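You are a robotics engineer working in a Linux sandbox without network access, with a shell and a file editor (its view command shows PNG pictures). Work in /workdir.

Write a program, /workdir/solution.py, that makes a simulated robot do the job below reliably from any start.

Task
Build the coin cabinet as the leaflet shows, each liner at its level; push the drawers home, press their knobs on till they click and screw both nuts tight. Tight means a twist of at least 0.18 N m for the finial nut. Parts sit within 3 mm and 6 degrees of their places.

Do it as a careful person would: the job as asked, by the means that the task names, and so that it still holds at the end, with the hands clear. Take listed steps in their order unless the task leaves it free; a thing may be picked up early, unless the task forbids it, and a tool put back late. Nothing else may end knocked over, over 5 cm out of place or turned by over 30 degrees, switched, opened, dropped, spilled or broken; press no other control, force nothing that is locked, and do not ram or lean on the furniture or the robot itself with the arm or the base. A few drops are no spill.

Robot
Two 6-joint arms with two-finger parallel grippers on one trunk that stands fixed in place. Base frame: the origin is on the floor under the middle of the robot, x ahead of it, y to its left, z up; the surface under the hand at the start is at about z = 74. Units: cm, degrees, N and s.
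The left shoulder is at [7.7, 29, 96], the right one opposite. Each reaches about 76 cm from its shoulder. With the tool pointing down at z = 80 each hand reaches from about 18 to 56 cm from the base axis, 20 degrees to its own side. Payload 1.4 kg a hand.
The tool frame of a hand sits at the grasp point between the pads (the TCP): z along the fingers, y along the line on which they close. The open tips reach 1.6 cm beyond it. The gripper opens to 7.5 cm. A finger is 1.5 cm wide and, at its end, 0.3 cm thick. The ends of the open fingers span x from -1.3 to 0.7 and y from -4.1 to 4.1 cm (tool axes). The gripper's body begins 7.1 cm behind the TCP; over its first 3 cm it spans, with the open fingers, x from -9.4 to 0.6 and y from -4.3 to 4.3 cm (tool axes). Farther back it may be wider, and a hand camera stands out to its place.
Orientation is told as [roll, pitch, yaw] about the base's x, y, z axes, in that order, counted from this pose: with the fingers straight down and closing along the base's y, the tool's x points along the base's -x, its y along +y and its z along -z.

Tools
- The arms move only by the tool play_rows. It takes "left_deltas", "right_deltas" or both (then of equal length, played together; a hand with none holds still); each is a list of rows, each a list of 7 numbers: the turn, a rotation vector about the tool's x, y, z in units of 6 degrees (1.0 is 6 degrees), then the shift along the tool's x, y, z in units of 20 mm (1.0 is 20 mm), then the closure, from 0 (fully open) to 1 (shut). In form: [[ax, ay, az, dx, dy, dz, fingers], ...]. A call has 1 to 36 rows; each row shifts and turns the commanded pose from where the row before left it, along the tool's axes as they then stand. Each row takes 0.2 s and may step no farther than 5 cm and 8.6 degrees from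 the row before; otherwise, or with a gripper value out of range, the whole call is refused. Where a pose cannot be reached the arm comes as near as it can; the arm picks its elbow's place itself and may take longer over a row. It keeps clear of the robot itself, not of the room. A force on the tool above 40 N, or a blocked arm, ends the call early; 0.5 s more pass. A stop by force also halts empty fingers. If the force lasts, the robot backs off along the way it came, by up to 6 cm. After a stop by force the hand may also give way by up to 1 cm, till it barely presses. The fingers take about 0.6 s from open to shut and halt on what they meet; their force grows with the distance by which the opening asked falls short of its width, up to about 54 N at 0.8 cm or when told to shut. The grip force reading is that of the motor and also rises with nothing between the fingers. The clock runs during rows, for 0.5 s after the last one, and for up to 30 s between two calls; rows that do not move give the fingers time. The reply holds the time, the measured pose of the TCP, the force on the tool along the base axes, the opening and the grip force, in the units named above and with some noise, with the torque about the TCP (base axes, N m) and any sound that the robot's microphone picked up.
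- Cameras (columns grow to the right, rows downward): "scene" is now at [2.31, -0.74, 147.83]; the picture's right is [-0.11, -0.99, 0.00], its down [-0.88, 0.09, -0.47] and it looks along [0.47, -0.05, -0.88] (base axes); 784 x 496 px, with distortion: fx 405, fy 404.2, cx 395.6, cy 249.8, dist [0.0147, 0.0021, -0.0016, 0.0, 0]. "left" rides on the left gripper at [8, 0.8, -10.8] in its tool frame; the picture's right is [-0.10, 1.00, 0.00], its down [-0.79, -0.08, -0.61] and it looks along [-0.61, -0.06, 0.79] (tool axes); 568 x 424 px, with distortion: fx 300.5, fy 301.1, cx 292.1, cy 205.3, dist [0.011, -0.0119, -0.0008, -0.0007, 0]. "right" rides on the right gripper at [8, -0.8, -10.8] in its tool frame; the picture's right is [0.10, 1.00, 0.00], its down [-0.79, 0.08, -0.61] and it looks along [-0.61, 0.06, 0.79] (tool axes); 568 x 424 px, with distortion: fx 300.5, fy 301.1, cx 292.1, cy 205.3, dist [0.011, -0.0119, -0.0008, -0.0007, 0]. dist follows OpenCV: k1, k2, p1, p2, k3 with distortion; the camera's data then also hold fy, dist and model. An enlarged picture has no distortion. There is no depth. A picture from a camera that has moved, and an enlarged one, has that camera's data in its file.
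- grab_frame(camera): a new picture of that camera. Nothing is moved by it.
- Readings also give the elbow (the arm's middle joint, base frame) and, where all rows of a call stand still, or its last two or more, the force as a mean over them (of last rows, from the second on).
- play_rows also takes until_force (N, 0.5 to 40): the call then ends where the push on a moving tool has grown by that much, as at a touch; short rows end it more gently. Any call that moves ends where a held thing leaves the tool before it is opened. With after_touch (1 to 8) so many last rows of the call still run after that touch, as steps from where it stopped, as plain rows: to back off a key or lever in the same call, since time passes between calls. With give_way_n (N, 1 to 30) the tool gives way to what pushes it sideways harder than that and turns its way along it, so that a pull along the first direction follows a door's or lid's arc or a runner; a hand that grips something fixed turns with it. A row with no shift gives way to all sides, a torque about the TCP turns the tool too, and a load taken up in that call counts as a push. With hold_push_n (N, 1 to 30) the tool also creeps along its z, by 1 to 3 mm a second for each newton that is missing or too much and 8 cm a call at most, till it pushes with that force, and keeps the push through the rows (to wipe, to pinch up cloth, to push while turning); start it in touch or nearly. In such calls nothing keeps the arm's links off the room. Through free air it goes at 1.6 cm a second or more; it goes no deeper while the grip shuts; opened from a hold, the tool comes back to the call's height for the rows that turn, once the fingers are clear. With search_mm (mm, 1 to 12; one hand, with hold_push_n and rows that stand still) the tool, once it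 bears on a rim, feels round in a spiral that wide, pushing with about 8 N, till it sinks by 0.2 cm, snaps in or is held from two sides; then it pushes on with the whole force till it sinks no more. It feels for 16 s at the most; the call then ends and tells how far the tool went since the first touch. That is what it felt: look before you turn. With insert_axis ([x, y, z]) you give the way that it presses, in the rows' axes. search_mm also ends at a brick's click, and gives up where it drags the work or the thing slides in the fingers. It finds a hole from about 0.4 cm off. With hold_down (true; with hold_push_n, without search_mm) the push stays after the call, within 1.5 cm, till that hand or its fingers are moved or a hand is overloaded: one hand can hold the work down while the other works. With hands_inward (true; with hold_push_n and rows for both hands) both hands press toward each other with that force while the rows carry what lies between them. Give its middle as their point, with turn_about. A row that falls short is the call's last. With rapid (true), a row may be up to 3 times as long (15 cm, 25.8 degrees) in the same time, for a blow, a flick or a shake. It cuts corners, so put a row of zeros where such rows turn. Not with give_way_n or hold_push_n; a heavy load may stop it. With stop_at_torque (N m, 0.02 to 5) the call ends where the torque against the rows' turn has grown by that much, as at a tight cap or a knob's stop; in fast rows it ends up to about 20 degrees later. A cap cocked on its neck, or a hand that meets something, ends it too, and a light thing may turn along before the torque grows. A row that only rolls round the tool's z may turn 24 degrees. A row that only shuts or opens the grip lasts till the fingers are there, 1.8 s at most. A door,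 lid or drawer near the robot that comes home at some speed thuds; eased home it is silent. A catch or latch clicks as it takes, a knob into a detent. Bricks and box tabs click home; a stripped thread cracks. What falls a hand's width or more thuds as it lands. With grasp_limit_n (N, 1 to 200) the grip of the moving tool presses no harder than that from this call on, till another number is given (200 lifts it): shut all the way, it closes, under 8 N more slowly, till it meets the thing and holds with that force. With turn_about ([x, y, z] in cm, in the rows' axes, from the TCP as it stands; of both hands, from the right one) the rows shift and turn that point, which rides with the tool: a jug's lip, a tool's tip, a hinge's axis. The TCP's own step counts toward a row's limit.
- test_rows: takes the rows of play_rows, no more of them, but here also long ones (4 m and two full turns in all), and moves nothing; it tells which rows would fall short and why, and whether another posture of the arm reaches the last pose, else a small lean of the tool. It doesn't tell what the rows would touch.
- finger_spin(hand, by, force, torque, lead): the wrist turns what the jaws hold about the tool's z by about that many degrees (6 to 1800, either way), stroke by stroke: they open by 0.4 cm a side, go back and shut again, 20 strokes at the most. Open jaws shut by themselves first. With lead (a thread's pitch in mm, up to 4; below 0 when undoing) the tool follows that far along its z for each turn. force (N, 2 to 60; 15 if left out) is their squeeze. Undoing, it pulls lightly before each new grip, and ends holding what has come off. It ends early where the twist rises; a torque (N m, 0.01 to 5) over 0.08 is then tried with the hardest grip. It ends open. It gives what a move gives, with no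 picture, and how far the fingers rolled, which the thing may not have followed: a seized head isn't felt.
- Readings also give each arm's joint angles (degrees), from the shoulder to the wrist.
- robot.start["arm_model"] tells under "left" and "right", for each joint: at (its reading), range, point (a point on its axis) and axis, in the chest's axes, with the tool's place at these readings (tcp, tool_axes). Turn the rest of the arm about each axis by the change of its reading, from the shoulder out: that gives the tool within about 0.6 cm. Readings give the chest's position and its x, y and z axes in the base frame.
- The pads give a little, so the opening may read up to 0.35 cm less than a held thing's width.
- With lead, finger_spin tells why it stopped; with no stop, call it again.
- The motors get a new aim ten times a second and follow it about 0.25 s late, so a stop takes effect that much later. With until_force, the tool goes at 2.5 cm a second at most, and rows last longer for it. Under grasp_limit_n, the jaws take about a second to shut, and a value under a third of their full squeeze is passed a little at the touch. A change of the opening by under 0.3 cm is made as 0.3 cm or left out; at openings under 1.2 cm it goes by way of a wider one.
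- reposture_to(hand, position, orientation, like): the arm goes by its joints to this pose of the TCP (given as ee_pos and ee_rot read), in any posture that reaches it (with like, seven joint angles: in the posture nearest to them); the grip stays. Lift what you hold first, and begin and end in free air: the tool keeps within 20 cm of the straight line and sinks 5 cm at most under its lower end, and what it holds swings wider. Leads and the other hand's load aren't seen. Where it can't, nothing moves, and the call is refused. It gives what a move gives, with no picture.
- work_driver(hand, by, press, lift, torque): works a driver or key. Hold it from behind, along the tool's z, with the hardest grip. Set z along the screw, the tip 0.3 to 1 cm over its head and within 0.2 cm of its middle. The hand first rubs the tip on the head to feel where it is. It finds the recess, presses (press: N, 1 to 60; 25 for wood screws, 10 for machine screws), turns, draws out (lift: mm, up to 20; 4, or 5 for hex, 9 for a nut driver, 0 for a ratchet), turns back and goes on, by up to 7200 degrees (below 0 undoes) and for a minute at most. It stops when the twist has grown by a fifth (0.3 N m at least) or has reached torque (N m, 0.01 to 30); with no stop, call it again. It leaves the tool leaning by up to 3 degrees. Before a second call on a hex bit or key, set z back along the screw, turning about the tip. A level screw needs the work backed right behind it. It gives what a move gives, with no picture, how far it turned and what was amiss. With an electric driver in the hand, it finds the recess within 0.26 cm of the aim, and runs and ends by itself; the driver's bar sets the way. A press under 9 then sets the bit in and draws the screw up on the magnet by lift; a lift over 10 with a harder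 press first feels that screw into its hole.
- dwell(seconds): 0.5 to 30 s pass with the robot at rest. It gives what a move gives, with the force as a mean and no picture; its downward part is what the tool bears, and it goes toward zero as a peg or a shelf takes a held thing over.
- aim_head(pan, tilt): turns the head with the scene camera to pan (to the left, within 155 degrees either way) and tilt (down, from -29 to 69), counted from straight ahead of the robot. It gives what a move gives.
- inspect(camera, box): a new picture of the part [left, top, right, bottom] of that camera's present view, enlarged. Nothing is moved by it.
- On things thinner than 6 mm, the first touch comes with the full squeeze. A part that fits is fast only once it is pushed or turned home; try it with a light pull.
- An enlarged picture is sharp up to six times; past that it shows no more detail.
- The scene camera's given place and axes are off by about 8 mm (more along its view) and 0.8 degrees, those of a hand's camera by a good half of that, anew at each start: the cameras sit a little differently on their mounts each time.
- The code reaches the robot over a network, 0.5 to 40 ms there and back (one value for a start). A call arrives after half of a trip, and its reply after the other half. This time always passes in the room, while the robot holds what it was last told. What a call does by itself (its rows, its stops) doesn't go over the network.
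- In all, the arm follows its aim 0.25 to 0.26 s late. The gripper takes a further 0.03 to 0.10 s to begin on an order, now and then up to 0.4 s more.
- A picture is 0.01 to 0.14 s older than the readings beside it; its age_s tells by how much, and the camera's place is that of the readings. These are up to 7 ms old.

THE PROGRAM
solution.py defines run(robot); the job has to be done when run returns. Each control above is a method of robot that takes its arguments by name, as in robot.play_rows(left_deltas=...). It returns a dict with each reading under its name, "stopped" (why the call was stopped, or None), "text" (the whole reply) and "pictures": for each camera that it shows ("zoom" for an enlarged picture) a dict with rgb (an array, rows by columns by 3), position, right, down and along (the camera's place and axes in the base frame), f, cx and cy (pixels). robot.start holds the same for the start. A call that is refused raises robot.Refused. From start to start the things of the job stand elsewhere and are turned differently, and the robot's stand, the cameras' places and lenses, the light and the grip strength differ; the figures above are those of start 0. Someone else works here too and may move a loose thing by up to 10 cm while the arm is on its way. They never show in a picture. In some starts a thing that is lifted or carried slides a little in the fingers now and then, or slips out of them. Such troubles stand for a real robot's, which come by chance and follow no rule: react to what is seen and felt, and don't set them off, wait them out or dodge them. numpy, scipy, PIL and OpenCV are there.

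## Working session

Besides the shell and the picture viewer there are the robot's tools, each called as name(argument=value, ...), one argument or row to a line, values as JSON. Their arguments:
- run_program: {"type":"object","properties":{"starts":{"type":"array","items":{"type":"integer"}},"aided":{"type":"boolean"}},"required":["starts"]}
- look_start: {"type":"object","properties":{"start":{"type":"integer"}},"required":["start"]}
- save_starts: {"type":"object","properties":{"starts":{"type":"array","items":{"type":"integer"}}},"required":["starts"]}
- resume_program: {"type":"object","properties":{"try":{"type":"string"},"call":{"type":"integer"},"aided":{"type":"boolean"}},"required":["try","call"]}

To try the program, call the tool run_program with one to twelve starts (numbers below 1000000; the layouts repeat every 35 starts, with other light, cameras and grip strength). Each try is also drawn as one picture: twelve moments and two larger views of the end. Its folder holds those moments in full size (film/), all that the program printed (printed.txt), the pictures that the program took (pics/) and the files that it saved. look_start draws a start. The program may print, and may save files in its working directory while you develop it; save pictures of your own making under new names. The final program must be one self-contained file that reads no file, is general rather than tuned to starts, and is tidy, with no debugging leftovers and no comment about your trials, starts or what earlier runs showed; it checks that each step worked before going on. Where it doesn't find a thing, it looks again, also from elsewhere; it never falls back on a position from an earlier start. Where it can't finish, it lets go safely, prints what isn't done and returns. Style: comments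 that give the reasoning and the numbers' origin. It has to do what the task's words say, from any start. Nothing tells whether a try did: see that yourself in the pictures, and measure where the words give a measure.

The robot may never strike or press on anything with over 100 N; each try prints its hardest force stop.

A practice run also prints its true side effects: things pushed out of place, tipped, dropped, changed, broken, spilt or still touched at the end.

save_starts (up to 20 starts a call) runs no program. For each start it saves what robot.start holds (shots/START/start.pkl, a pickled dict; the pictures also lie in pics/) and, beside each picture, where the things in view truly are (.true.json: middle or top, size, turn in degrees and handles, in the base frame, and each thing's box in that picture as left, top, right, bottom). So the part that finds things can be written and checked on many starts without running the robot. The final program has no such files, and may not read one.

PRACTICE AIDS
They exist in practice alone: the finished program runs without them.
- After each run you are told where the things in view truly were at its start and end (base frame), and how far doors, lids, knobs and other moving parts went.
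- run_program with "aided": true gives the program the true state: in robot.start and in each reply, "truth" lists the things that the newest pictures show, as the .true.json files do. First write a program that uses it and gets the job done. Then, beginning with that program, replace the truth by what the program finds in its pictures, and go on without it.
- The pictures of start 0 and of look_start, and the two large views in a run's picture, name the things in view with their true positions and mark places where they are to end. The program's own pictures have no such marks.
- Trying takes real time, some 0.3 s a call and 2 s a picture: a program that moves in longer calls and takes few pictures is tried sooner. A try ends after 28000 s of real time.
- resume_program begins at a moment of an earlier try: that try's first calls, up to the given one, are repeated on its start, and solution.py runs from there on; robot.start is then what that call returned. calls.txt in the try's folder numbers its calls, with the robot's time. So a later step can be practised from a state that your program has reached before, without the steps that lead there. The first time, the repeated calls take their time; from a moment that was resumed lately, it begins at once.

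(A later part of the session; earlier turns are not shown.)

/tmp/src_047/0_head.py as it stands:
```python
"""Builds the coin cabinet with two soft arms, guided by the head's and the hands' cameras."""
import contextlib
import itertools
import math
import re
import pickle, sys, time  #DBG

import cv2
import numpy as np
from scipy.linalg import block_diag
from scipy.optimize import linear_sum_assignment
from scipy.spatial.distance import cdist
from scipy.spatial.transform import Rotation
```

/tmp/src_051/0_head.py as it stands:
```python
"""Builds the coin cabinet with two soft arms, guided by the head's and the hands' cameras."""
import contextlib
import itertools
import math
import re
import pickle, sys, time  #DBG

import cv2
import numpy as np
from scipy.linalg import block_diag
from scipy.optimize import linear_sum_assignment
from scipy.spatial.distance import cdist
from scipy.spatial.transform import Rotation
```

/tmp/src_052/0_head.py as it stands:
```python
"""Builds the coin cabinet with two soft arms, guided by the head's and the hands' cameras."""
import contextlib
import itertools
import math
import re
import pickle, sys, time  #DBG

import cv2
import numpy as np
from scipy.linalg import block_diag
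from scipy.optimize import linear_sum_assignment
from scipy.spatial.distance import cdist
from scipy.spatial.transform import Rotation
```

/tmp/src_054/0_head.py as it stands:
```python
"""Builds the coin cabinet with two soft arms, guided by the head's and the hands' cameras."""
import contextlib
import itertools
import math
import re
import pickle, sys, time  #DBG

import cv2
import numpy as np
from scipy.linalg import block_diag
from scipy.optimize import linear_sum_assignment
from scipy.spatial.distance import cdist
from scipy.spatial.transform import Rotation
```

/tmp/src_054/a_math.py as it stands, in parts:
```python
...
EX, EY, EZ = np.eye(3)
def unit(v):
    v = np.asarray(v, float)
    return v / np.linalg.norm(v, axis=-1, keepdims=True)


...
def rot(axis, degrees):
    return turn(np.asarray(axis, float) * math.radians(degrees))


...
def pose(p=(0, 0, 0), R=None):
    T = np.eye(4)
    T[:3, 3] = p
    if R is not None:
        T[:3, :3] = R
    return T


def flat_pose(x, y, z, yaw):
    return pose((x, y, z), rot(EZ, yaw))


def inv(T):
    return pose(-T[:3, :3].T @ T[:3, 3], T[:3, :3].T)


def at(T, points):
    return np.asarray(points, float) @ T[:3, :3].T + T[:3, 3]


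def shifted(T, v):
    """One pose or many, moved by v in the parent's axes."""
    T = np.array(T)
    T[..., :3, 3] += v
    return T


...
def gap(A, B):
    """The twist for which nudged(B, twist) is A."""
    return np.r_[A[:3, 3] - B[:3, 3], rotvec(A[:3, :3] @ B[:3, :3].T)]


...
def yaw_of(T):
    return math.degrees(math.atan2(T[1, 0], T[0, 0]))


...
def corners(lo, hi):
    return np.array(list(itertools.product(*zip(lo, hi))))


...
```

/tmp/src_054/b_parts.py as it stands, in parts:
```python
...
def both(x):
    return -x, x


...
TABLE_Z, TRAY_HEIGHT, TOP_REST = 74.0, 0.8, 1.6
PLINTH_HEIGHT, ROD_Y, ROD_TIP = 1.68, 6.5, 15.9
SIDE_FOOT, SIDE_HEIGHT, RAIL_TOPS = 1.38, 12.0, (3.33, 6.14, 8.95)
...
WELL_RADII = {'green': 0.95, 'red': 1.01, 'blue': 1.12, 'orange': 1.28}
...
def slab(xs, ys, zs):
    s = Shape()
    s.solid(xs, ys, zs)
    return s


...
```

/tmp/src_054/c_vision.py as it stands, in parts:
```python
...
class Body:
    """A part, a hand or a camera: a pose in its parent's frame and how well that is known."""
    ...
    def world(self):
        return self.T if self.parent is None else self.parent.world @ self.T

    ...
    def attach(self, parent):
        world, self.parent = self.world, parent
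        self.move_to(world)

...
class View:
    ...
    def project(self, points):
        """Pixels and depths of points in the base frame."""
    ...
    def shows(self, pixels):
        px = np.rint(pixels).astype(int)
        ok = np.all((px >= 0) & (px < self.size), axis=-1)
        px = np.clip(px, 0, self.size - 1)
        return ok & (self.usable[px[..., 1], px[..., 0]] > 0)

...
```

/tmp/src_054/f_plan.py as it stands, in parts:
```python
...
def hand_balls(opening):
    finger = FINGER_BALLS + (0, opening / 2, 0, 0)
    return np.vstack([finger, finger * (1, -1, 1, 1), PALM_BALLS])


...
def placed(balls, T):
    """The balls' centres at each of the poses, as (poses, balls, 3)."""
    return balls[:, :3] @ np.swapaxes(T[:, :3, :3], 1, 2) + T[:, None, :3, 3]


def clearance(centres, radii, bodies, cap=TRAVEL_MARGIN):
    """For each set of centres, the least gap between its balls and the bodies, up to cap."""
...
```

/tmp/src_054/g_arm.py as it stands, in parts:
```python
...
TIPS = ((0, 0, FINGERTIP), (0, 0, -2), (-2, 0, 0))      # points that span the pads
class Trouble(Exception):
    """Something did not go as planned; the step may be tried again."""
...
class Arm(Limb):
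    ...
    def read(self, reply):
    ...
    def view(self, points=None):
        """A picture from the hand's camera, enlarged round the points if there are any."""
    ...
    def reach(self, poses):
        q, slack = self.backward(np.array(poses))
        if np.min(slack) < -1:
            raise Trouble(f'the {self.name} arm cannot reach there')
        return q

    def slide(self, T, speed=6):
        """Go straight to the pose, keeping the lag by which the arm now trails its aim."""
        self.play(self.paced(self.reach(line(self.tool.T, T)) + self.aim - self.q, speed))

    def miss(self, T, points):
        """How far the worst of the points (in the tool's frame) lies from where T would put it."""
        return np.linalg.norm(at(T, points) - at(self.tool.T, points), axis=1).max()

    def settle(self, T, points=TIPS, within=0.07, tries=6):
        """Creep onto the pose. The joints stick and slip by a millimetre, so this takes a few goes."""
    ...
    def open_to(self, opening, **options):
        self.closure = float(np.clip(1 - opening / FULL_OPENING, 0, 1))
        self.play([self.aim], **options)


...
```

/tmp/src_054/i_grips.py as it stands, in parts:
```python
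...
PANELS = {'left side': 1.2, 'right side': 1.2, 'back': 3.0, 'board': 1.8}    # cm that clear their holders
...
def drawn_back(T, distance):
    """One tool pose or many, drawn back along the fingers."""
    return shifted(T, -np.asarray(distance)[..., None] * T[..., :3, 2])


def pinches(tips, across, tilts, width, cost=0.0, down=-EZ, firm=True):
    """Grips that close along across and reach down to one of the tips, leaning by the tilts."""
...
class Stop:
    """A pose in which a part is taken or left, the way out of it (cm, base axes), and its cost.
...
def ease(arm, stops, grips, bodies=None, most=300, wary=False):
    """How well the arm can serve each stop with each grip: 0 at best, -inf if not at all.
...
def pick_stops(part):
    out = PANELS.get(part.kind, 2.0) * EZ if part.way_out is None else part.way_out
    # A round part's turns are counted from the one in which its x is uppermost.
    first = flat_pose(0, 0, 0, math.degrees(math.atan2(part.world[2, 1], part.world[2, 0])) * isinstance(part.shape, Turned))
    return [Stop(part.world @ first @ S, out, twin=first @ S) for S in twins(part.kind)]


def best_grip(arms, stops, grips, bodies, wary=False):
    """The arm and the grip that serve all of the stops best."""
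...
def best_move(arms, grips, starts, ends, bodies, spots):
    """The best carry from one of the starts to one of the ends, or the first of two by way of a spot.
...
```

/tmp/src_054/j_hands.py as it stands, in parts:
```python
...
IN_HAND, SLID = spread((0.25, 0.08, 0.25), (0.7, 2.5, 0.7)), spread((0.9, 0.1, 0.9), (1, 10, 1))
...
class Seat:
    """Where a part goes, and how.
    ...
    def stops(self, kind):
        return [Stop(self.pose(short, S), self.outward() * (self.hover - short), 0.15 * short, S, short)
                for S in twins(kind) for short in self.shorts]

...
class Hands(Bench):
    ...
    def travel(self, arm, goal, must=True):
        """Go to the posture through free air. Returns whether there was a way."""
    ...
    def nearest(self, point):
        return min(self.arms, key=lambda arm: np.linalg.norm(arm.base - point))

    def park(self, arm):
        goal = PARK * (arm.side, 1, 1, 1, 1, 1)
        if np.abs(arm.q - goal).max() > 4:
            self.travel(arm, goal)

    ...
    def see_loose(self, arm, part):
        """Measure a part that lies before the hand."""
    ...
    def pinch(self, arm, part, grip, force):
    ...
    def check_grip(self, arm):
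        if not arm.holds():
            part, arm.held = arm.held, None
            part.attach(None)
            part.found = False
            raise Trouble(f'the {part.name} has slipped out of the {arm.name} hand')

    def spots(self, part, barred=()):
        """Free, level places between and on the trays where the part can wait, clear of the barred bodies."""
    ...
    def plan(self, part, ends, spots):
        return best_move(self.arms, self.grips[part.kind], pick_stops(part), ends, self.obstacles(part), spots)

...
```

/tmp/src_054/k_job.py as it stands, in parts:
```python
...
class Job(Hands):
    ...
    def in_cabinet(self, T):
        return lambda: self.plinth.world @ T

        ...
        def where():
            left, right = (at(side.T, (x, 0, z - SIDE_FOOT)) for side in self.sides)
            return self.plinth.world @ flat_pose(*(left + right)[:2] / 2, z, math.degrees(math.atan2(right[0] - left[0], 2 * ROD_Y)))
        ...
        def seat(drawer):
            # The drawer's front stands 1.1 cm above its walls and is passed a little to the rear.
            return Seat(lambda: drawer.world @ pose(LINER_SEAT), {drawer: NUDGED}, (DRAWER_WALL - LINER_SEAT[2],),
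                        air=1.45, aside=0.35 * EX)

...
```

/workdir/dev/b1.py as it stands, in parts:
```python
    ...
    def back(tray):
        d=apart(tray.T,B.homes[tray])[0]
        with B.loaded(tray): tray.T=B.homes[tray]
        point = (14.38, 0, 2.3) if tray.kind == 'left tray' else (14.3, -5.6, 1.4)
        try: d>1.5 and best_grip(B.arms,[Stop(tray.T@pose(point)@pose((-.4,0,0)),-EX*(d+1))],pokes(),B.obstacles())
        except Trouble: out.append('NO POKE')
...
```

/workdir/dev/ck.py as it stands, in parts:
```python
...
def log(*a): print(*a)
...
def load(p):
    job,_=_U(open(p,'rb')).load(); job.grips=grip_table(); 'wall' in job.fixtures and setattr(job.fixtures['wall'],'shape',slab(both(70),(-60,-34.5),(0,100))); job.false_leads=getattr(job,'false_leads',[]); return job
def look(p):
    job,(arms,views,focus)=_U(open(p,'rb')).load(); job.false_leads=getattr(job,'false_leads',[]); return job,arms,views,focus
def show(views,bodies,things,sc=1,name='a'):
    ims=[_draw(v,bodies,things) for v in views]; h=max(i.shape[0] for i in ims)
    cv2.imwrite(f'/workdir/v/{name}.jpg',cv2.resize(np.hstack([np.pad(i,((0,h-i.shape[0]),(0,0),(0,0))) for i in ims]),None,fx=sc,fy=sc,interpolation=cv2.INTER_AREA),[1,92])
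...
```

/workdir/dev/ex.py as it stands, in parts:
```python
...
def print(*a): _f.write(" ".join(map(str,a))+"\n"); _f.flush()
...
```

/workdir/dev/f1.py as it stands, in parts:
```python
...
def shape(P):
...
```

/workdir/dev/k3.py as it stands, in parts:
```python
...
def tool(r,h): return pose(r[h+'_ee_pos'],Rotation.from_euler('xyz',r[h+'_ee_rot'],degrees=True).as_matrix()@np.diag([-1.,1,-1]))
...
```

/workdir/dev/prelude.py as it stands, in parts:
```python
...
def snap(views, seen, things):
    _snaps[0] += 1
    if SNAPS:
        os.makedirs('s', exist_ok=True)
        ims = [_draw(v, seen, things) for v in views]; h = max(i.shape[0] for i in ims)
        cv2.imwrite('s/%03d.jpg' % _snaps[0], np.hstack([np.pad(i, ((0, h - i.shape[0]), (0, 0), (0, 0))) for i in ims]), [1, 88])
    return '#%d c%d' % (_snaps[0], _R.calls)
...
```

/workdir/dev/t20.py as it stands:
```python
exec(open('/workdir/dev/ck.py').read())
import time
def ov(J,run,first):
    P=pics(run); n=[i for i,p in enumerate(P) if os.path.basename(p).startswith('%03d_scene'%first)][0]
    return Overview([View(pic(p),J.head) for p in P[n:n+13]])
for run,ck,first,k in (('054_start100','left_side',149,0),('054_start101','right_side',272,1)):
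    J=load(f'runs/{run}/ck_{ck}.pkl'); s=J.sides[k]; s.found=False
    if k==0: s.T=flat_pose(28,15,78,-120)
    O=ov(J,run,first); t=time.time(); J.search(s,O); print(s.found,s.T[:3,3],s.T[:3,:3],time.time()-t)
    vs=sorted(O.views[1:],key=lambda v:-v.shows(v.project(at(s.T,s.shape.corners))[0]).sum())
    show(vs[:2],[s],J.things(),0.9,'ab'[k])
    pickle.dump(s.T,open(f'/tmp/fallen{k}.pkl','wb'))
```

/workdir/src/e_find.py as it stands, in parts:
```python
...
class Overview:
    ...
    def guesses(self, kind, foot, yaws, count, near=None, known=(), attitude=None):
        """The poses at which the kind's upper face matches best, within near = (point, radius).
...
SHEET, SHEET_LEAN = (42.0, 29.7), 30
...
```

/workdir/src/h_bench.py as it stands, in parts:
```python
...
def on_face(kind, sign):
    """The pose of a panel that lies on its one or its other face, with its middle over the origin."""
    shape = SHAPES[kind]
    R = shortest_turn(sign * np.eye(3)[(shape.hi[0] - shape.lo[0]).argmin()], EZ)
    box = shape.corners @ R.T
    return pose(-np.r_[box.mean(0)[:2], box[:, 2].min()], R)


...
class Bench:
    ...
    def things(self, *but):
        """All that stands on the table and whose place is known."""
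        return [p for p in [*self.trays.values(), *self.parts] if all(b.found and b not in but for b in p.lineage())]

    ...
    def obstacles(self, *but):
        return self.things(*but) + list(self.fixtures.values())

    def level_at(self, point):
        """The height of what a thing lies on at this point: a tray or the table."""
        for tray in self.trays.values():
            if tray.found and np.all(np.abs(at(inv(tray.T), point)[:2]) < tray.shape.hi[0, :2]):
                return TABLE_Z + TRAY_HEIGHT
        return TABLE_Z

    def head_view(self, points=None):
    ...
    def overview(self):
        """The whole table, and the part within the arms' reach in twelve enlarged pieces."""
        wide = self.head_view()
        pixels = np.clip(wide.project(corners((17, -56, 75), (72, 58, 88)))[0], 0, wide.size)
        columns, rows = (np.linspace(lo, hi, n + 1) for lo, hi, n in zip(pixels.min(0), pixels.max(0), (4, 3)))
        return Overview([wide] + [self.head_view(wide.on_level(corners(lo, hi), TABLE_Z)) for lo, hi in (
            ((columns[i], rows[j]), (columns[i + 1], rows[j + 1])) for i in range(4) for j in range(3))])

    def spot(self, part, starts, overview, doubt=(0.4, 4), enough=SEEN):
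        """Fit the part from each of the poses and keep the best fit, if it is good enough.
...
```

View /workdir/v/a.jpg

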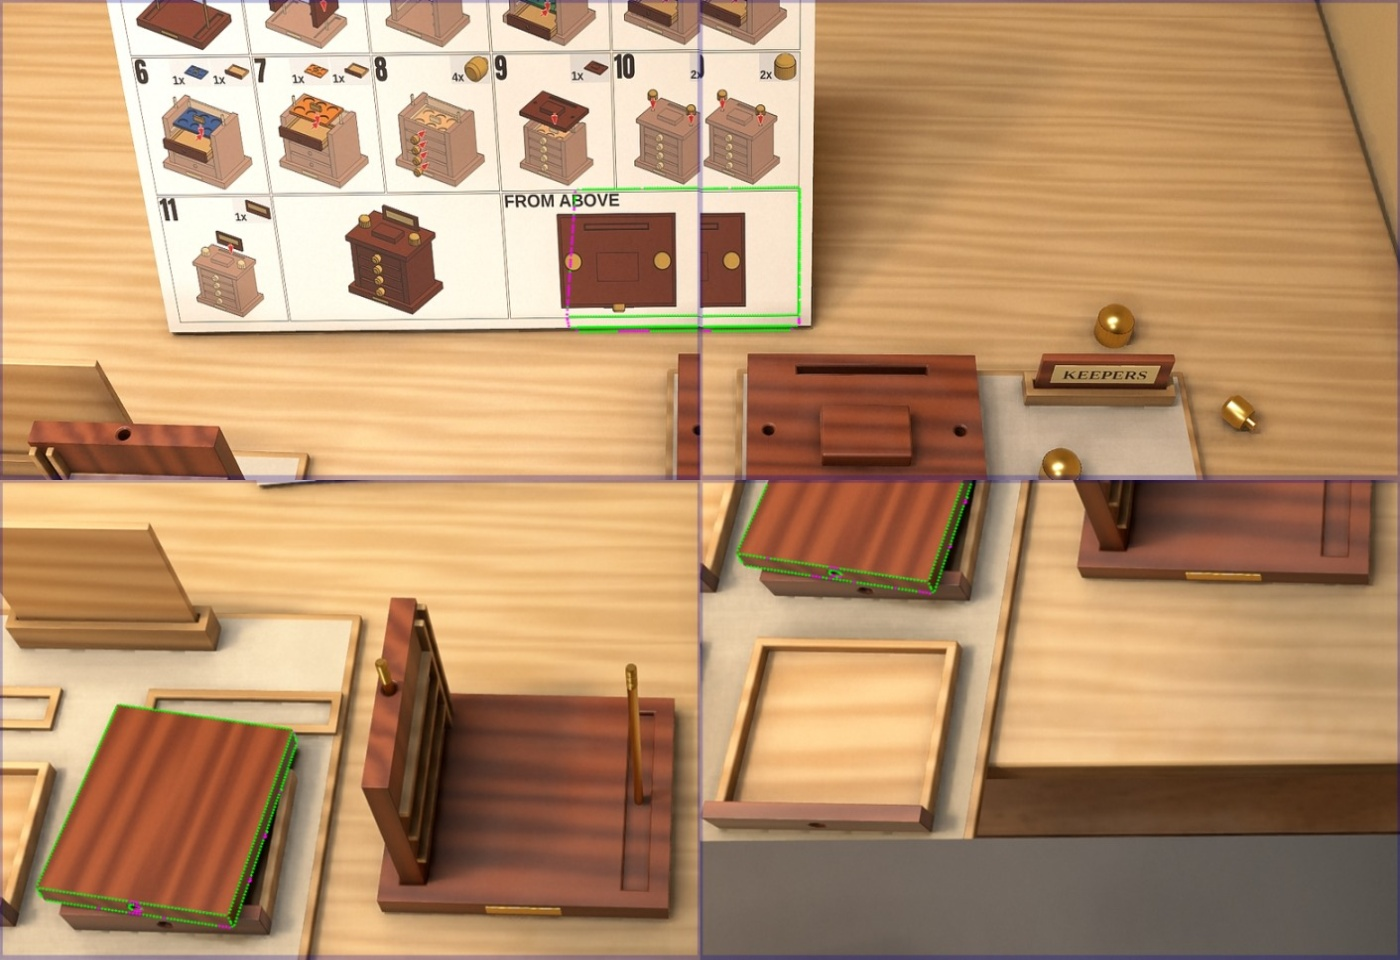

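```bash
cd /workdir; cat > dev/t21.py <<'E'
exec(open('/workdir/dev/t20.py').read().split('for run,ck')[0])
J=load('runs/054_start100/ck_left_side.pkl'); s=J.sides[0]; s.found=False
O=ov(J,'054_start100',149)
for T in O.guesses(s.kind,74.4,np.arange(0,180,5),12,(np.array((46,33,0)),32),J.things(s)): print(T[:3,3],yaw_of(T))
J.spot(s,[flat_pose(29.2,18.1,74,y) for y in range(-130,-90,8)],O,(0.5,4),0.3)
vs=sorted(O.views[1:],key=lambda v:-v.shows(v.project(at(s.T,s.shape.corners))[0]).sum())
show(vs[:2],[s],J.things(),1,'a')
E
python3 dev/t21.py
```

```text
[63.2  6.4 74.4] 80.0
[25.2 16.8 74.4] 70.0
[76.4 26.8 74.4] 95.0
[54.8  2.4 74.4] 85.0
[64.   7.2 74.4] 65.0
[76.  32.4 74.4] 90.0
[59.2 33.6 74.4] 20.0
[76.  30.  74.4] 90.0
[54.  26.4 74.4] 90.0
[24.8 14.8 74.4] 75.0
[70.8 27.6 74.4] 170.0
[72.4 38.4 74.4] 20.0
   spot left side [29.1  18.15 74.  ] -118 0.36 396 False
   spot left side [29.39 19.29 74.  ] -101 0.36 508 False
   spot left side [28.78 18.26 74.01] -101 0.89 1149 False
   spot left side [28.78 18.26 74.01] -101 0.89 1149 False
   spot left side [28.78 18.26 74.01] -101 0.89 1148 False
```

View /workdir/v/a.jpg

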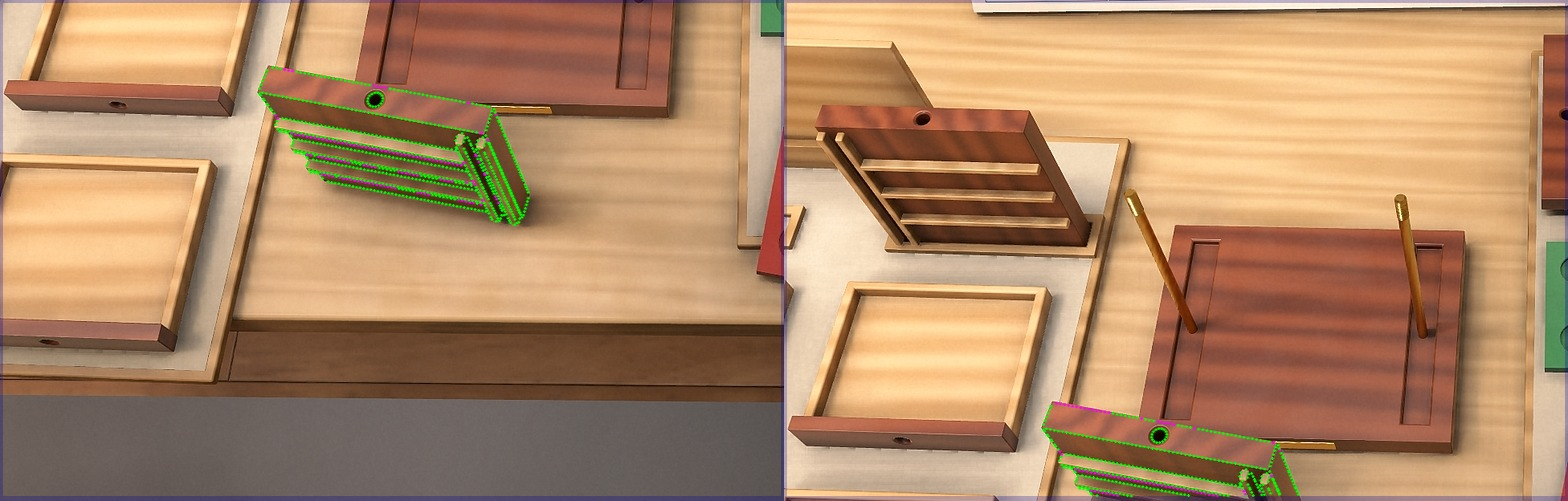

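```bash
cd /workdir; dev/pa <<'E'
@@ h_
<<<<
    def search_fallen(self, panel, overview):
…
        return self.spot(panel, starts, overview, (0.5, 4, 0.8), 0.75)
====
    def search_fallen(self, panel, overview):
        """Look for a panel round the place where it was lost, on its feet or toppled, also onto other things.

        It will have kept its heading more or less.
        """
        point, heading = panel.middle, yaw_of(panel.T)
        starts = [flat_pose(*place[:2], self.level_at(place), heading + yaw) for yaw in both(12)
                  for place in point + list(itertools.product((-4, 0, 4), (-4, 0, 4), [0]))]
        if self.spot(panel, starts, overview, (1.2, 8), 0.8):
            return True
        starts = []
        for sign in both(1):
            for T in overview.guesses(panel.kind, TABLE_Z + 1.5, heading + np.arange(-90, 90, 5), 4, (point, 18),
                                      self.things(panel), on_face(panel.kind, sign)):
                ray = at(T, panel.shape.corners.mean(0)) - overview.eye
                starts += [shifted(T, ray * (self.level_at(overview.eye + ray) + height - TABLE_Z - 1.5) / ray[2]) for height in (0, 1, 2)]
        return self.spot(panel, starts, overview, (0.5, 4, 0.8), 0.75)
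>>>>
<<<<
[p for p in others if p.kind in PANELS])[0] < 0.1
====
[p for p in others if p.kind in PANELS] + leaflet)[0] < 0.1
>>>>
<<<<
        others, family, best, before = self.things(part), self.family(part), None, part.T
====
        others, family, best, before = self.things(part), self.family(part), None, part.T
        # The leaflet's drawings look much like a panel that lies behind it.
        leaflet = [Body('behind', slab((-1, 40), both(SHEET[0] / 2 + 5), (-5, 30)), flat_pose(*b.T[:3, 3], yaw_of(b.T)))
                   for b in self.fixtures.values() if b.name == 'leaflet']
>>>>
@@ j_
<<<<
        arm = self.nearest(seat.where()[:3, 3])
        part.found, part.parent = True, host
====
        arm, last = self.nearest(seat.where()[:3, 3]), part.world
        part.found, part.parent = True, host
>>>>
<<<<
        part.attach(None)
        part.found = False
        return False

    def push(
====
        part.T, part.parent, part.found = last, None, False
        return False

    def push(
>>>>
E
sed -i 's/flat_pose(28,15,78,-120)/flat_pose(31.5,20.5,80,-85)/' dev/t20.py; python3 dev/t20.py 2>&1 | awk '$0 !~ /spot/ || $(NF-2)>0.62'; grep -n "def yaw_of" -A4 src/a_math.py; grep -n "def attach" -A8 src/*.py; grep -n "def move_to" -A5 src/*.py
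```

```text
   spot left side [46.25 32.99 74.84] -92 0.75 837 True
   spot left side [46.31 33.01 74.84] 88 0.94 396 True
   spot left side [46.34 33.03 74.81] 88 0.94 371 True
   spot left side [46.27 32.99 74.81] -92 0.74 825 True
   spot left side [64.81  6.12 74.  ] 91 0.68 312 True
   spot left side [28.78 18.26 74.01] -101 0.89 1147 False
   spot left side [28.78 18.26 74.01] -101 0.89 1150 False
True [28.78 18.26 74.01] [[-0.19  0.98  0.01]
 [-0.98 -0.19 -0.  ]
 [-0.   -0.01  1.  ]] 9.887014389038086
   spot right side [40.2  16.52 74.  ] 178 0.86 301 True
   spot right side [40.19 16.52 74.  ] 178 0.84 287 True
   spot right side [43.66 29.88 77.07] 82 0.93 546 False
   spot right side [43.59 29.83 77.19] 83 0.89 526 False
   spot right side [38.91 37.34 75.72] 173 0.71 251 False
   spot right side [38.47 35.72 78.93] 172 0.67 380 False
   spot right side [36.59 24.71 77.42] 0 0.65 304 False
   spot right side [43.67 29.88 77.06] 82 0.92 540 False
   spot right side [43.44 29.58 77.4 ] 82 0.82 491 False
   spot right side [42.93 29.2  78.27] 83 0.81 478 False
True [43.66 29.88 77.07] [[ 0.13 -0.11 -0.99]
 [ 0.99  0.05  0.13]
 [ 0.04 -0.99  0.11]] 13.769307613372803
79:def yaw_of(T):
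80-    return math.degrees(math.atan2(T[1, 0], T[0, 0]))
81-
82-
83-def wrap(angle, period=360.0):
src/c_vision.py:20:    def attach(self, parent):
src/c_vision.py-21-        world, self.parent = self.world, parent
src/c_vision.py-22-        self.move_to(world)
src/c_vision.py-23-
src/c_vision.py-24-    def lineage(self):
src/c_vision.py-25-        return [self] + ([] if self.parent is None else self.parent.lineage())
src/c_vision.py-26-
src/c_vision.py-27-
src/c_vision.py-28-def camera_pose(picture):
src/c_vision.py:17:    def move_to(self, world):
src/c_vision.py-18-        self.T = world if self.parent is None else inv(self.parent.world) @ world
src/c_vision.py-19-
src/c_vision.py-20-    def attach(self, parent):
src/c_vision.py-21-        world, self.parent = self.world, parent
src/c_vision.py-22-        self.move_to(world)
```

```bash
cd /workdir; dev/pa <<'E'
@@ i_
<<<<
def hooks(kind):
====
def ribs(kind):
    """Grips for a side that lies on its outer face: across two of its rails, or across the strips that guide the back."""
    down = {'left side': EY, 'right side': -EY}[kind]
    return (pinches([(x, 0, 7.4) - 0.7 * down for x in (-2, 0.5)], EZ, (-30, 0, 30), 3.11, 0, down, False)
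            + pinches([(4.8, 0, 7.4) - 0.7 * down], EX, (-45, -30, 30, 45), 1.37, 0.7, down, False))


class Scoop(Grip):
    """The pose from which a dipping finger goes under the edge of a panel that lies on its face.

    In the panel's frame, under is the hand's way in, and rise the way by which it then lifts that edge
    until the panel lies in line with the fingers, and can be held with the grip final.
    """
    SPARE = 1.1     # the upper finger has to clear the panel's face

    def __init__(self, final, corner, inward, up, length, depth, dip):
        self.final, self.under = final, (depth + 0.7) * inward
        tilt = rot(np.cross(up, inward), dip)
        # The hand overshoots a little, since that only pushes the panel along.
        self.rise = length * (inward - tilt @ inward) - self.SPARE * up + 0.8 * inward
        T = pose(corner - self.under, tilt) @ pose(self.SPARE * up - corner) @ final.T
        super().__init__(T, final.width + 2 * (self.SPARE - SPARE), final.cost + 1.5 / depth + dip / 60, firm=False)


def scoops(panel, bodies):
    """The ways under the panel's top edge, or its upright ones, for which its rails or other things hold it high enough."""
    lo, hi = panel.shape.lo[0], panel.shape.hi[0]
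    k = (hi - lo).argmin()
    up, found = np.eye(3)[k] * np.sign(panel.world[2, k]), []
    for inward, share, depth in itertools.product((-EZ, *both(np.cross(up, EZ))), np.linspace(-0.7, 0.7, 7), (0.6, 1.1, 1.7)):
        corner = (lo + hi) / 2 + (share * np.cross(up, inward) - inward - up) * (hi - lo) / 2
        for final in pinches([corner + depth * inward + up * (hi - lo) / 2], up, (-30, -15, 0, 15, 30), (hi - lo)[k],
                             0.5 * abs(share), inward, depth > 1 and inward[2] < 0):
            # The fingers have to point downward once the panel stands.
            if final.T[2, 2] < -0.45:
                found += [Scoop(final, corner, inward, up, abs(inward @ (hi - lo)), depth, dip) for dip in (18, 26, 36)]
    balls = hand_balls((hi - lo)[k] + 2 * Scoop.SPARE)
    T = panel.world @ np.array([shifted(s.T, s.under) for s in found])
    lifted = Body('lifted', panel.shape, panel.world @ pose(0.1 * up))
    return [s for s, room in zip(found, clearance(placed(balls, T), balls[:, 3], [lifted, *bodies])) if room > -0.05]


def hooks(kind):
>>>>
@@ j_
<<<<
        aslant = part.kind in WELL_RADII and part.world[2, 2] < math.cos(math.radians(2))
====
        aslant = part.fallen or part.kind in WELL_RADII and part.world[2, 2] < math.cos(math.radians(2))
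>>>>
<<<<
    def play_both(self, aims):
====
    def scoop(self, panel):
        """Take up a panel that lies on its face, and is too wide for the fingers."""
        def choose(arms):
            return best_grip(arms, [Stop(panel.T, 4 * EZ)], scoops(panel, self.obstacles(panel)), self.obstacles(panel))

        arm, way = choose(self.arms)
        self.park(arm.other)
        arm.open_to(way.width + 2 * SPARE)
        # The head alone hardly tells how high it lies, so the choice is made again after a close look.
        for _ in range(3):
            self.travel(arm, arm.reach(drawn_back(panel.T @ way.T, way.back)))
            self.see_loose(arm, panel)
            way = choose([arm])[1]
            if arm.miss(drawn_back(panel.T @ way.T, way.back), TIPS) < 1:
                break
        log('SCOOP', arm.name, panel.T[:3, 3], way.final.T[:3, 3], way.final.T[:3, 2], way.under, way.rise, (panel.T @ way.T)[:3, 2])  #DBG
        # The finger is pressed lightly on what lies below, to get as far under the edge as may be.
        T = shifted(panel.T @ way.T, -0.1 * EZ)
        arm.settle(drawn_back(T, way.back), within=0.3, tries=1)
        arm.settle(T, within=0.1, tries=3)
        log('  before', gap(arm.tool.T, T) * (1, 1, 1, 57, 57, 57), arm.force)  #DBG
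        arm.slide(shifted(arm.tool.T, panel.T[:3, :3] @ (way.under + 0.6 * unit(way.under))), 2)
        log('  under', gap(arm.tool.T, T) * (1, 1, 1, 57, 57, 57), arm.force, snap([arm.view(), self.head_view(at(panel.T, panel.shape.corners))], [panel], self.things()))  #DBG
        arm.slide(shifted(arm.tool.T, panel.T[:3, :3] @ way.rise), 3)
        log('  risen', gap(arm.tool.T, T) * (1, 1, 1, 57, 57, 57), arm.force, snap([arm.view(), self.head_view(at(panel.T, panel.shape.corners))], [panel], self.things()))  #DBG
        self.pinch(arm, panel, way.final, 200)
        arm.held, arm.grip, panel.parent, panel.T = panel, way.final, arm.tool, inv(way.final.T)
        arm.slide(shifted(arm.tool.T, 2.5 * EZ), 4)
        self.check_grip(arm)
        self.look([arm], {panel: SLID}, at(panel.world, panel.shape.corners))

    def play_both(self, aims):
>>>>
<<<<
        return best_move(self.arms, self.grips[part.kind], pick_stops(part), ends, self.obstacles(part), spots)
====
        grips = self.grips[part.kind] + (ribs(part.kind) if part.fallen and part in self.sides else [])
        return best_move(self.arms, grips, pick_stops(part), ends, self.obstacles(part), spots)
>>>>
<<<<
                if move is None:
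                    raise Trouble(f'no hand can bring the {part.name} to its place')
====
                if move is None and part.fallen:
                    self.scoop(part)
                    continue
                if move is None:
                    raise Trouble(f'no hand can bring the {part.name} to its place')
>>>>
@@ i_
<<<<
    score = np.array([ease(arm, stops, grips, bodies, 600, wary).sum(0) - [g.cost for g in grips] for arm in arms])
    if not np.isfinite(score.max()):
====
    score = np.array([ease(arm, stops, grips, bodies, 600, wary).sum(0) - [g.cost for g in grips] for arm in arms if grips])
    if not np.isfinite(score).any():
>>>>
E
cat > dev/t22.py <<'E'
exec(open('/workdir/dev/ck.py').read())
import time
J=load('runs/054_start101/ck_right_side.pkl'); s=J.sides[1]
seat = Seat(J.in_cabinet(pose((0, -ROD_Y, SIDE_FOOT))), {}, (ROD_TIP - SIDE_FOOT, PLINTH_HEIGHT - SIDE_FOOT))
def trial(name,T):
    s.T=T; t=time.time()
    m=J.plan(s,seat.stops(s.kind),lambda:J.spots(s))
    print(name,'plan',m and (m.arm.name,round(m.score,1),m.grip.T[:3,3],m.grip.T[:3,2],m.end.T[:3,3]),'%.1f s'%(time.time()-t))
    if m: return
    S=scoops(s,J.obstacles(s)); print('  scoops',len(S))
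    try:
        a,w=best_grip(J.arms,[Stop(s.T,4*EZ)],S,J.obstacles(s)); print('  ',a.name,w.final.T[:3,3],w.final.T[:3,2],w.under,w.rise,'%.1f s'%(time.time()-t))
    except Trouble as e: print('  ',e)
trial('101',pickle.load(open('/tmp/fallen1.pkl','rb')))
for x,y,z,yaw in ((26,10,74,90),(26,10,74,60),(26,10,74,-90),(26,10,74,0),(26,10,74,180),(27,32,76,90),(27,32,76,-90),(38,45,76,90),(38,45,76,-90),(54,16,74,90),(54,16,74,-90)):
    for sign in both(1):
        T=flat_pose(x,y,z,yaw)@on_face(s.kind,sign)
        trial(f'{x,y,z,yaw} rails {"up" if T[2,1]>0 else "down"} top toward {T[:2,2].round(1)}',T)
E
python3 dev/t22.py 2>&1 | grep -v GRIP
```

```text
101 plan None 1.0 s
  scoops 87
   left [ 1.46  0.   13.15] [-0.5   0.   -0.87] [-0.  -0.  -1.3] [ 0.   -5.95 -3.09] 1.3 s
(26, 10, 74, 90) rails down top toward [-1.  0.] plan None 0.8 s
  scoops 0
   no hand reaches there
(26, 10, 74, 90) rails up top toward [1. 0.] plan ('right', np.float64(-5.2), array([-2.18,  2.45,  7.4 ]), array([ 0.5 , -0.87,  0.  ]), array([52.23,  5.61, 74.  ])) 0.9 s
(26, 10, 74, 60) rails down top toward [-0.9  0.5] plan None 0.8 s
  scoops 0
   no hand reaches there
(26, 10, 74, 60) rails up top toward [ 0.9 -0.5] plan ('left', np.float64(-4.4), array([-2. ,  2.3,  7.4]), array([ 0., -1.,  0.]), array([59.88, 49.67, 74.  ])) 0.9 s
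(26, 10, 74, -90) rails down top toward [1. 0.] plan None 0.8 s
  scoops 3
   no hand reaches there
(26, 10, 74, -90) rails up top toward [-1. -0.] plan ('left', np.float64(-4.3), array([0.5, 2.3, 7.4]), array([ 0., -1.,  0.]), array([59.88, 49.67, 74.  ])) 0.9 s
(26, 10, 74, 0) rails down top toward [0. 1.] plan None 0.8 s
  scoops 12
   no hand reaches there
(26, 10, 74, 0) rails up top toward [ 0. -1.] plan ('left', np.float64(-4.3), array([0.5, 2.3, 7.4]), array([ 0., -1.,  0.]), array([59.88, 49.67, 74.  ])) 1.0 s
(26, 10, 74, 180) rails down top toward [-0. -1.] plan None 0.8 s
  scoops 23
   right [-2.57  0.   13.  ] [ 0.  0. -1.] [-0.  -0.  -1.3] [ 0.   -5.95 -3.09] 1.0 s
(26, 10, 74, 180) rails up top toward [-0.  1.] plan ('right', np.float64(-10.2), array([-2. ,  2.3,  7.4]), array([ 0., -1.,  0.]), array([ 56.51, -42.46,  74.  ])) 0.8 s
(27, 32, 76, 90) rails down top toward [-1.  0.] plan None 0.9 s
  scoops 0
   no hand reaches there
(27, 32, 76, 90) rails up top toward [1. 0.] plan ('left', np.float64(-4.2), array([0.5, 2.3, 7.4]), array([ 0., -1.,  0.]), array([59.88, 49.67, 74.  ])) 0.9 s
(27, 32, 76, -90) rails down top toward [1. 0.] plan None 0.8 s
  scoops 9
   left [-6.65  0.    1.98] [ 0.87  0.   -0.5 ] [ 1.3 -0.  -0. ] [ 2.9  -5.37  0.  ] 1.1 s
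(27, 32, 76, -90) rails up top toward [-1. -0.] plan ('left', np.float64(-4.2), array([0.5, 2.3, 7.4]), array([ 0., -1.,  0.]), array([59.88, 49.67, 74.  ])) 0.9 s
(38, 45, 76, 90) rails down top toward [-1.  0.] plan None 0.7 s
  scoops 5
   left [-6.15  0.    1.98] [ 0.87  0.   -0.5 ] [ 1.8 -0.  -0. ] [ 2.9  -5.37  0.  ] 1.0 s
(38, 45, 76, 90) rails up top toward [1. 0.] plan ('left', np.float64(-4.2), array([0.5, 2.3, 7.4]), array([ 0., -1.,  0.]), array([59.88, 49.67, 74.  ])) 0.8 s
(38, 45, 76, -90) rails down top toward [1. 0.] plan None 0.8 s
  scoops 92
   no hand reaches there
(38, 45, 76, -90) rails up top toward [-1. -0.] plan ('left', np.float64(-4.6), array([0.5, 2.3, 7.4]), array([ 0., -1.,  0.]), array([59.88, 49.67, 74.  ])) 0.8 s
(54, 16, 74, 90) rails down top toward [-1.  0.] plan None 0.7 s
  scoops 4
   right [-6.65  0.    1.98] [ 0.87  0.   -0.5 ] [ 1.3 -0.  -0. ] [ 1.91 -3.72  0.  ] 1.0 s
(54, 16, 74, 90) rails up top toward [1. 0.] plan ('left', np.float64(-4.3), array([0.5, 2.3, 7.4]), array([ 0., -1.,  0.]), array([59.88, 49.67, 74.  ])) 0.9 s
(54, 16, 74, -90) rails down top toward [1. 0.] plan None 0.7 s
  scoops 0
   no hand reaches there
(54, 16, 74, -90) rails up top toward [-1. -0.] plan ('left', np.float64(-4.3), array([0.5, 2.3, 7.4]), array([ 0., -1.,  0.]), array([59.88, 49.67, 74.  ])) 0.7 s
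```

```bash
cd /workdir; cat dev/mk.sh; cat dev/x_drop.py; cat src/y_run.py; RESUME=runs/054_start101/ck_right_side.pkl STOP='back' dev/mk.sh
```

```text
#!/bin/bash
# usage: [RESUME=runs/x/ck_y.pkl] [STOP=step] [SNAPS=0] mk.sh : development build
cd /workdir
{ cat src/0_head.py; echo "RESUME='${RESUME:+/workdir/$RESUME}'; STOP='$STOP'; RESTEP='$RESTEP'; SNAPS=${SNAPS:-1}"; cat dev/prelude.py; for f in src/[a-z]*.py; do echo; echo; cat $f; done; [ -n "$EXTRA" ] && cat $EXTRA; } > solution.py
python3 -c "import ast;ast.parse(open('solution.py').read())"


def run(robot):
    job, _ = dev_job(robot)
    job.attempt('survey', job.prepare)
    rng = np.random.default_rng(int(abs(robot.start['left_ee_pos'][0]) * 1000))

    def drop(part, targets, scatter, height):
        for _ in range(30):
            t = targets[rng.integers(len(targets))]
            p = t.middle + np.r_[rng.normal(size=2) * scatter, 0]
            T = flat_pose(p[0], p[1], at(t.world, t.shape.corners)[:, 2].max() + height, yaw_of(part.T) + rng.uniform(-50, 50)) @ pose(R=rot(EY, rng.uniform(-25, 25) * (part.kind == 'nut') * 2))
            m = job.plan(part, [Stop(T, EZ, 0, np.eye(4))], list)
            if m and m.score > -3:
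                break
        else:
            return
        job.take(part, m)
        job.travel(m.arm, m.arm.reach(T @ inv(part.T)))
        m.arm.closure = 0.3
        m.arm.heed(robot.play_rows(**{m.arm.name + '_deltas': m.arm.rows([m.arm.aim] * 4)}))
        log('DROPPED', part.name, 'over', t.name, T[:3, 3])
        part.attach(None); part.found = False; m.arm.held = None
        for a in job.arms:
            job.stand_by(a)

    for i in range(3):
        liner = job.liners[job.order[i]]
        checkpoint(job, f'drop {i}')
        others = [job.liners[c] for c in job.order[i + 1:]] + [job.top] if i != 1 else job.drawers[1:]
        try:
            drop(liner, others, 3.0, 4)
        except Trouble as e:
            log('TROUBLE drop', e)
        ok = job.attempt(f'liner {i}', lambda: job.fit_liner(i))
        print('liner', i, ok)
    for i in range(2):
        nut = job.nuts[i]
        checkpoint(job, f'dropn {i}')
        try:
            drop(nut, [job.trays['right tray']], 4.0, 5)
        except Trouble as e:
            log('TROUBLE drop', e)

        def right():
            job.need(nut)
            log('NUT', nut.world[:3, 2])
            spots = [s for s in job.spots(nut) if s.T[2, 2] > 0.9 and 33 < s.T[0, 3] < 45 and -25 < s.T[1, 3] < 10]
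            seat = Seat(lambda: spots[len(spots) // 2].T)
            arm, stop = job.fetch(nut, seat)
            job.put(arm, seat, stop, None)
        print('nut', i, job.attempt(f'nut {i}', right))
    checkpoint(job, 'end')
    job.finish()
def run(robot):
    job, resume = dev_job(robot)
    for name, step, needed in job.steps():
        if resume and name != resume:
            continue
        resume = None
        checkpoint(job, name)
        if name == STOP:
            return
        try:
            if not job.attempt(name, step) and needed:
                print('not done:', name)
                break
        except Exception:
            log(traceback.format_exc())
            print('failed at', name, traceback.format_exc()[-200:])
            return
    else:
        print('all done')
    checkpoint(job, 'end')
    job.finish()
```

resume_program(
  try="054_start101",
  call=223,
)

```text
start 101: the program ran to its end; ended at 537 s after 286 calls; force stops 0; side effects: none; picture: runs/055_start101/film.png
truly, at the start (base frame, cm): cabinet plinth middle [49.1, 8.5, 82.0], turned 176.0 degrees; cabinet side middle [52.9, 45.6, 80.8], turned 180.0 degrees; cabinet side middle [52.9, 27.6, 80.8], turned 180.0 degrees; cabinet back middle [58.3, 36.6, 80.5], turned -90.0 degrees; coin drawer middle [31.9, 44.2, 75.9], turned -90.0 degrees; dime liner middle [42.1, -9.7, 75.7], turned -90.0 degrees; coin drawer middle [31.9, 29.2, 75.9], turned -90.0 degrees; cent liner middle [31.3, -9.7, 75.7], turned -90.0 degrees; coin drawer middle [44.3, 44.2, 75.9], turned -90.0 degrees; nickel liner middle [42.1, -22.7, 75.7], turned -90.0 degrees; coin drawer middle [44.3, 29.2, 75.9], turned -90.0 degrees; quarter liner middle [31.3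, -22.7, 75.7], turned -90.0 degrees; cabinet top middle [54.3, -12.3, 76.8], turned -90.0 degrees; name board middle [58.7, -29.0, 76.8], turned -90.0 degrees; drawer knob middle [29.5, -32.7, 76.1], turned -90.0 degrees; drawer knob middle [34.7, -32.7, 76.1], turned -90.0 degrees
truly, at the end (base frame, cm): cabinet plinth middle [45.7, 32.0, 82.5], turned 56.0 degrees; cabinet side middle [42.2, 26.9, 82.0], turned 56.0 degrees; cabinet side middle [49.3, 37.3, 82.4], turned -63.0 degrees; cabinet back middle [43.3, 52.5, 80.5], turned -77.0 degrees; coin drawer middle [16.1, 54.1, 75.9], turned -77.0 degrees; dime liner middle [42.1, -9.7, 75.7], turned -90.0 degrees; coin drawer middle [19.4, 39.4, 75.9], turned -77.0 degrees; cent liner middle [31.3, -9.7, 75.7], turned -90.0 degrees; coin drawer middle [28.2, 56.8, 75.9], turned -77.0 degrees; nickel liner middle [42.1, -22.7, 75.7], turned -90.0 degrees; coin drawer middle [31.5, 42.1, 75.9], turned -77.0 degrees; quarter liner middle [31.3, -22.7, 75.7], turned -90.0 degrees; cabinet top middle [54.3, -12.3, 76.8], turned -90.0 degrees; name board middle [58.7, -29.0, 76.8], turned -90.0 degrees; drawer knob middle [29.5, -32.7, 76.1], turned -90.0 degrees; drawer knob middle [34.7, -32.7, 76.1], turned -90.0 degrees
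right side: the left arm stopped in row 5 (left hand): the held thing left the tool; the commanded pose is now the measured one
right side: 'NoneType' object has no attribute 'attach'
right side: the left arm stopped in row 1 (left hand): the held thing left the tool; the commanded pose is now the measured one
right side: the fingers missed the right side
right side: the fingers missed the right side
right side: the fingers missed the right side
right side: the fingers missed the right side
right side: the right side is not where or as it was
right side: the fingers missed the right side
right side: the fingers missed the right side
not done: right side
tidying up: the left arm stopped in row 23 (left hand): the held thing left the tool; the commanded pose is now the measured one
```

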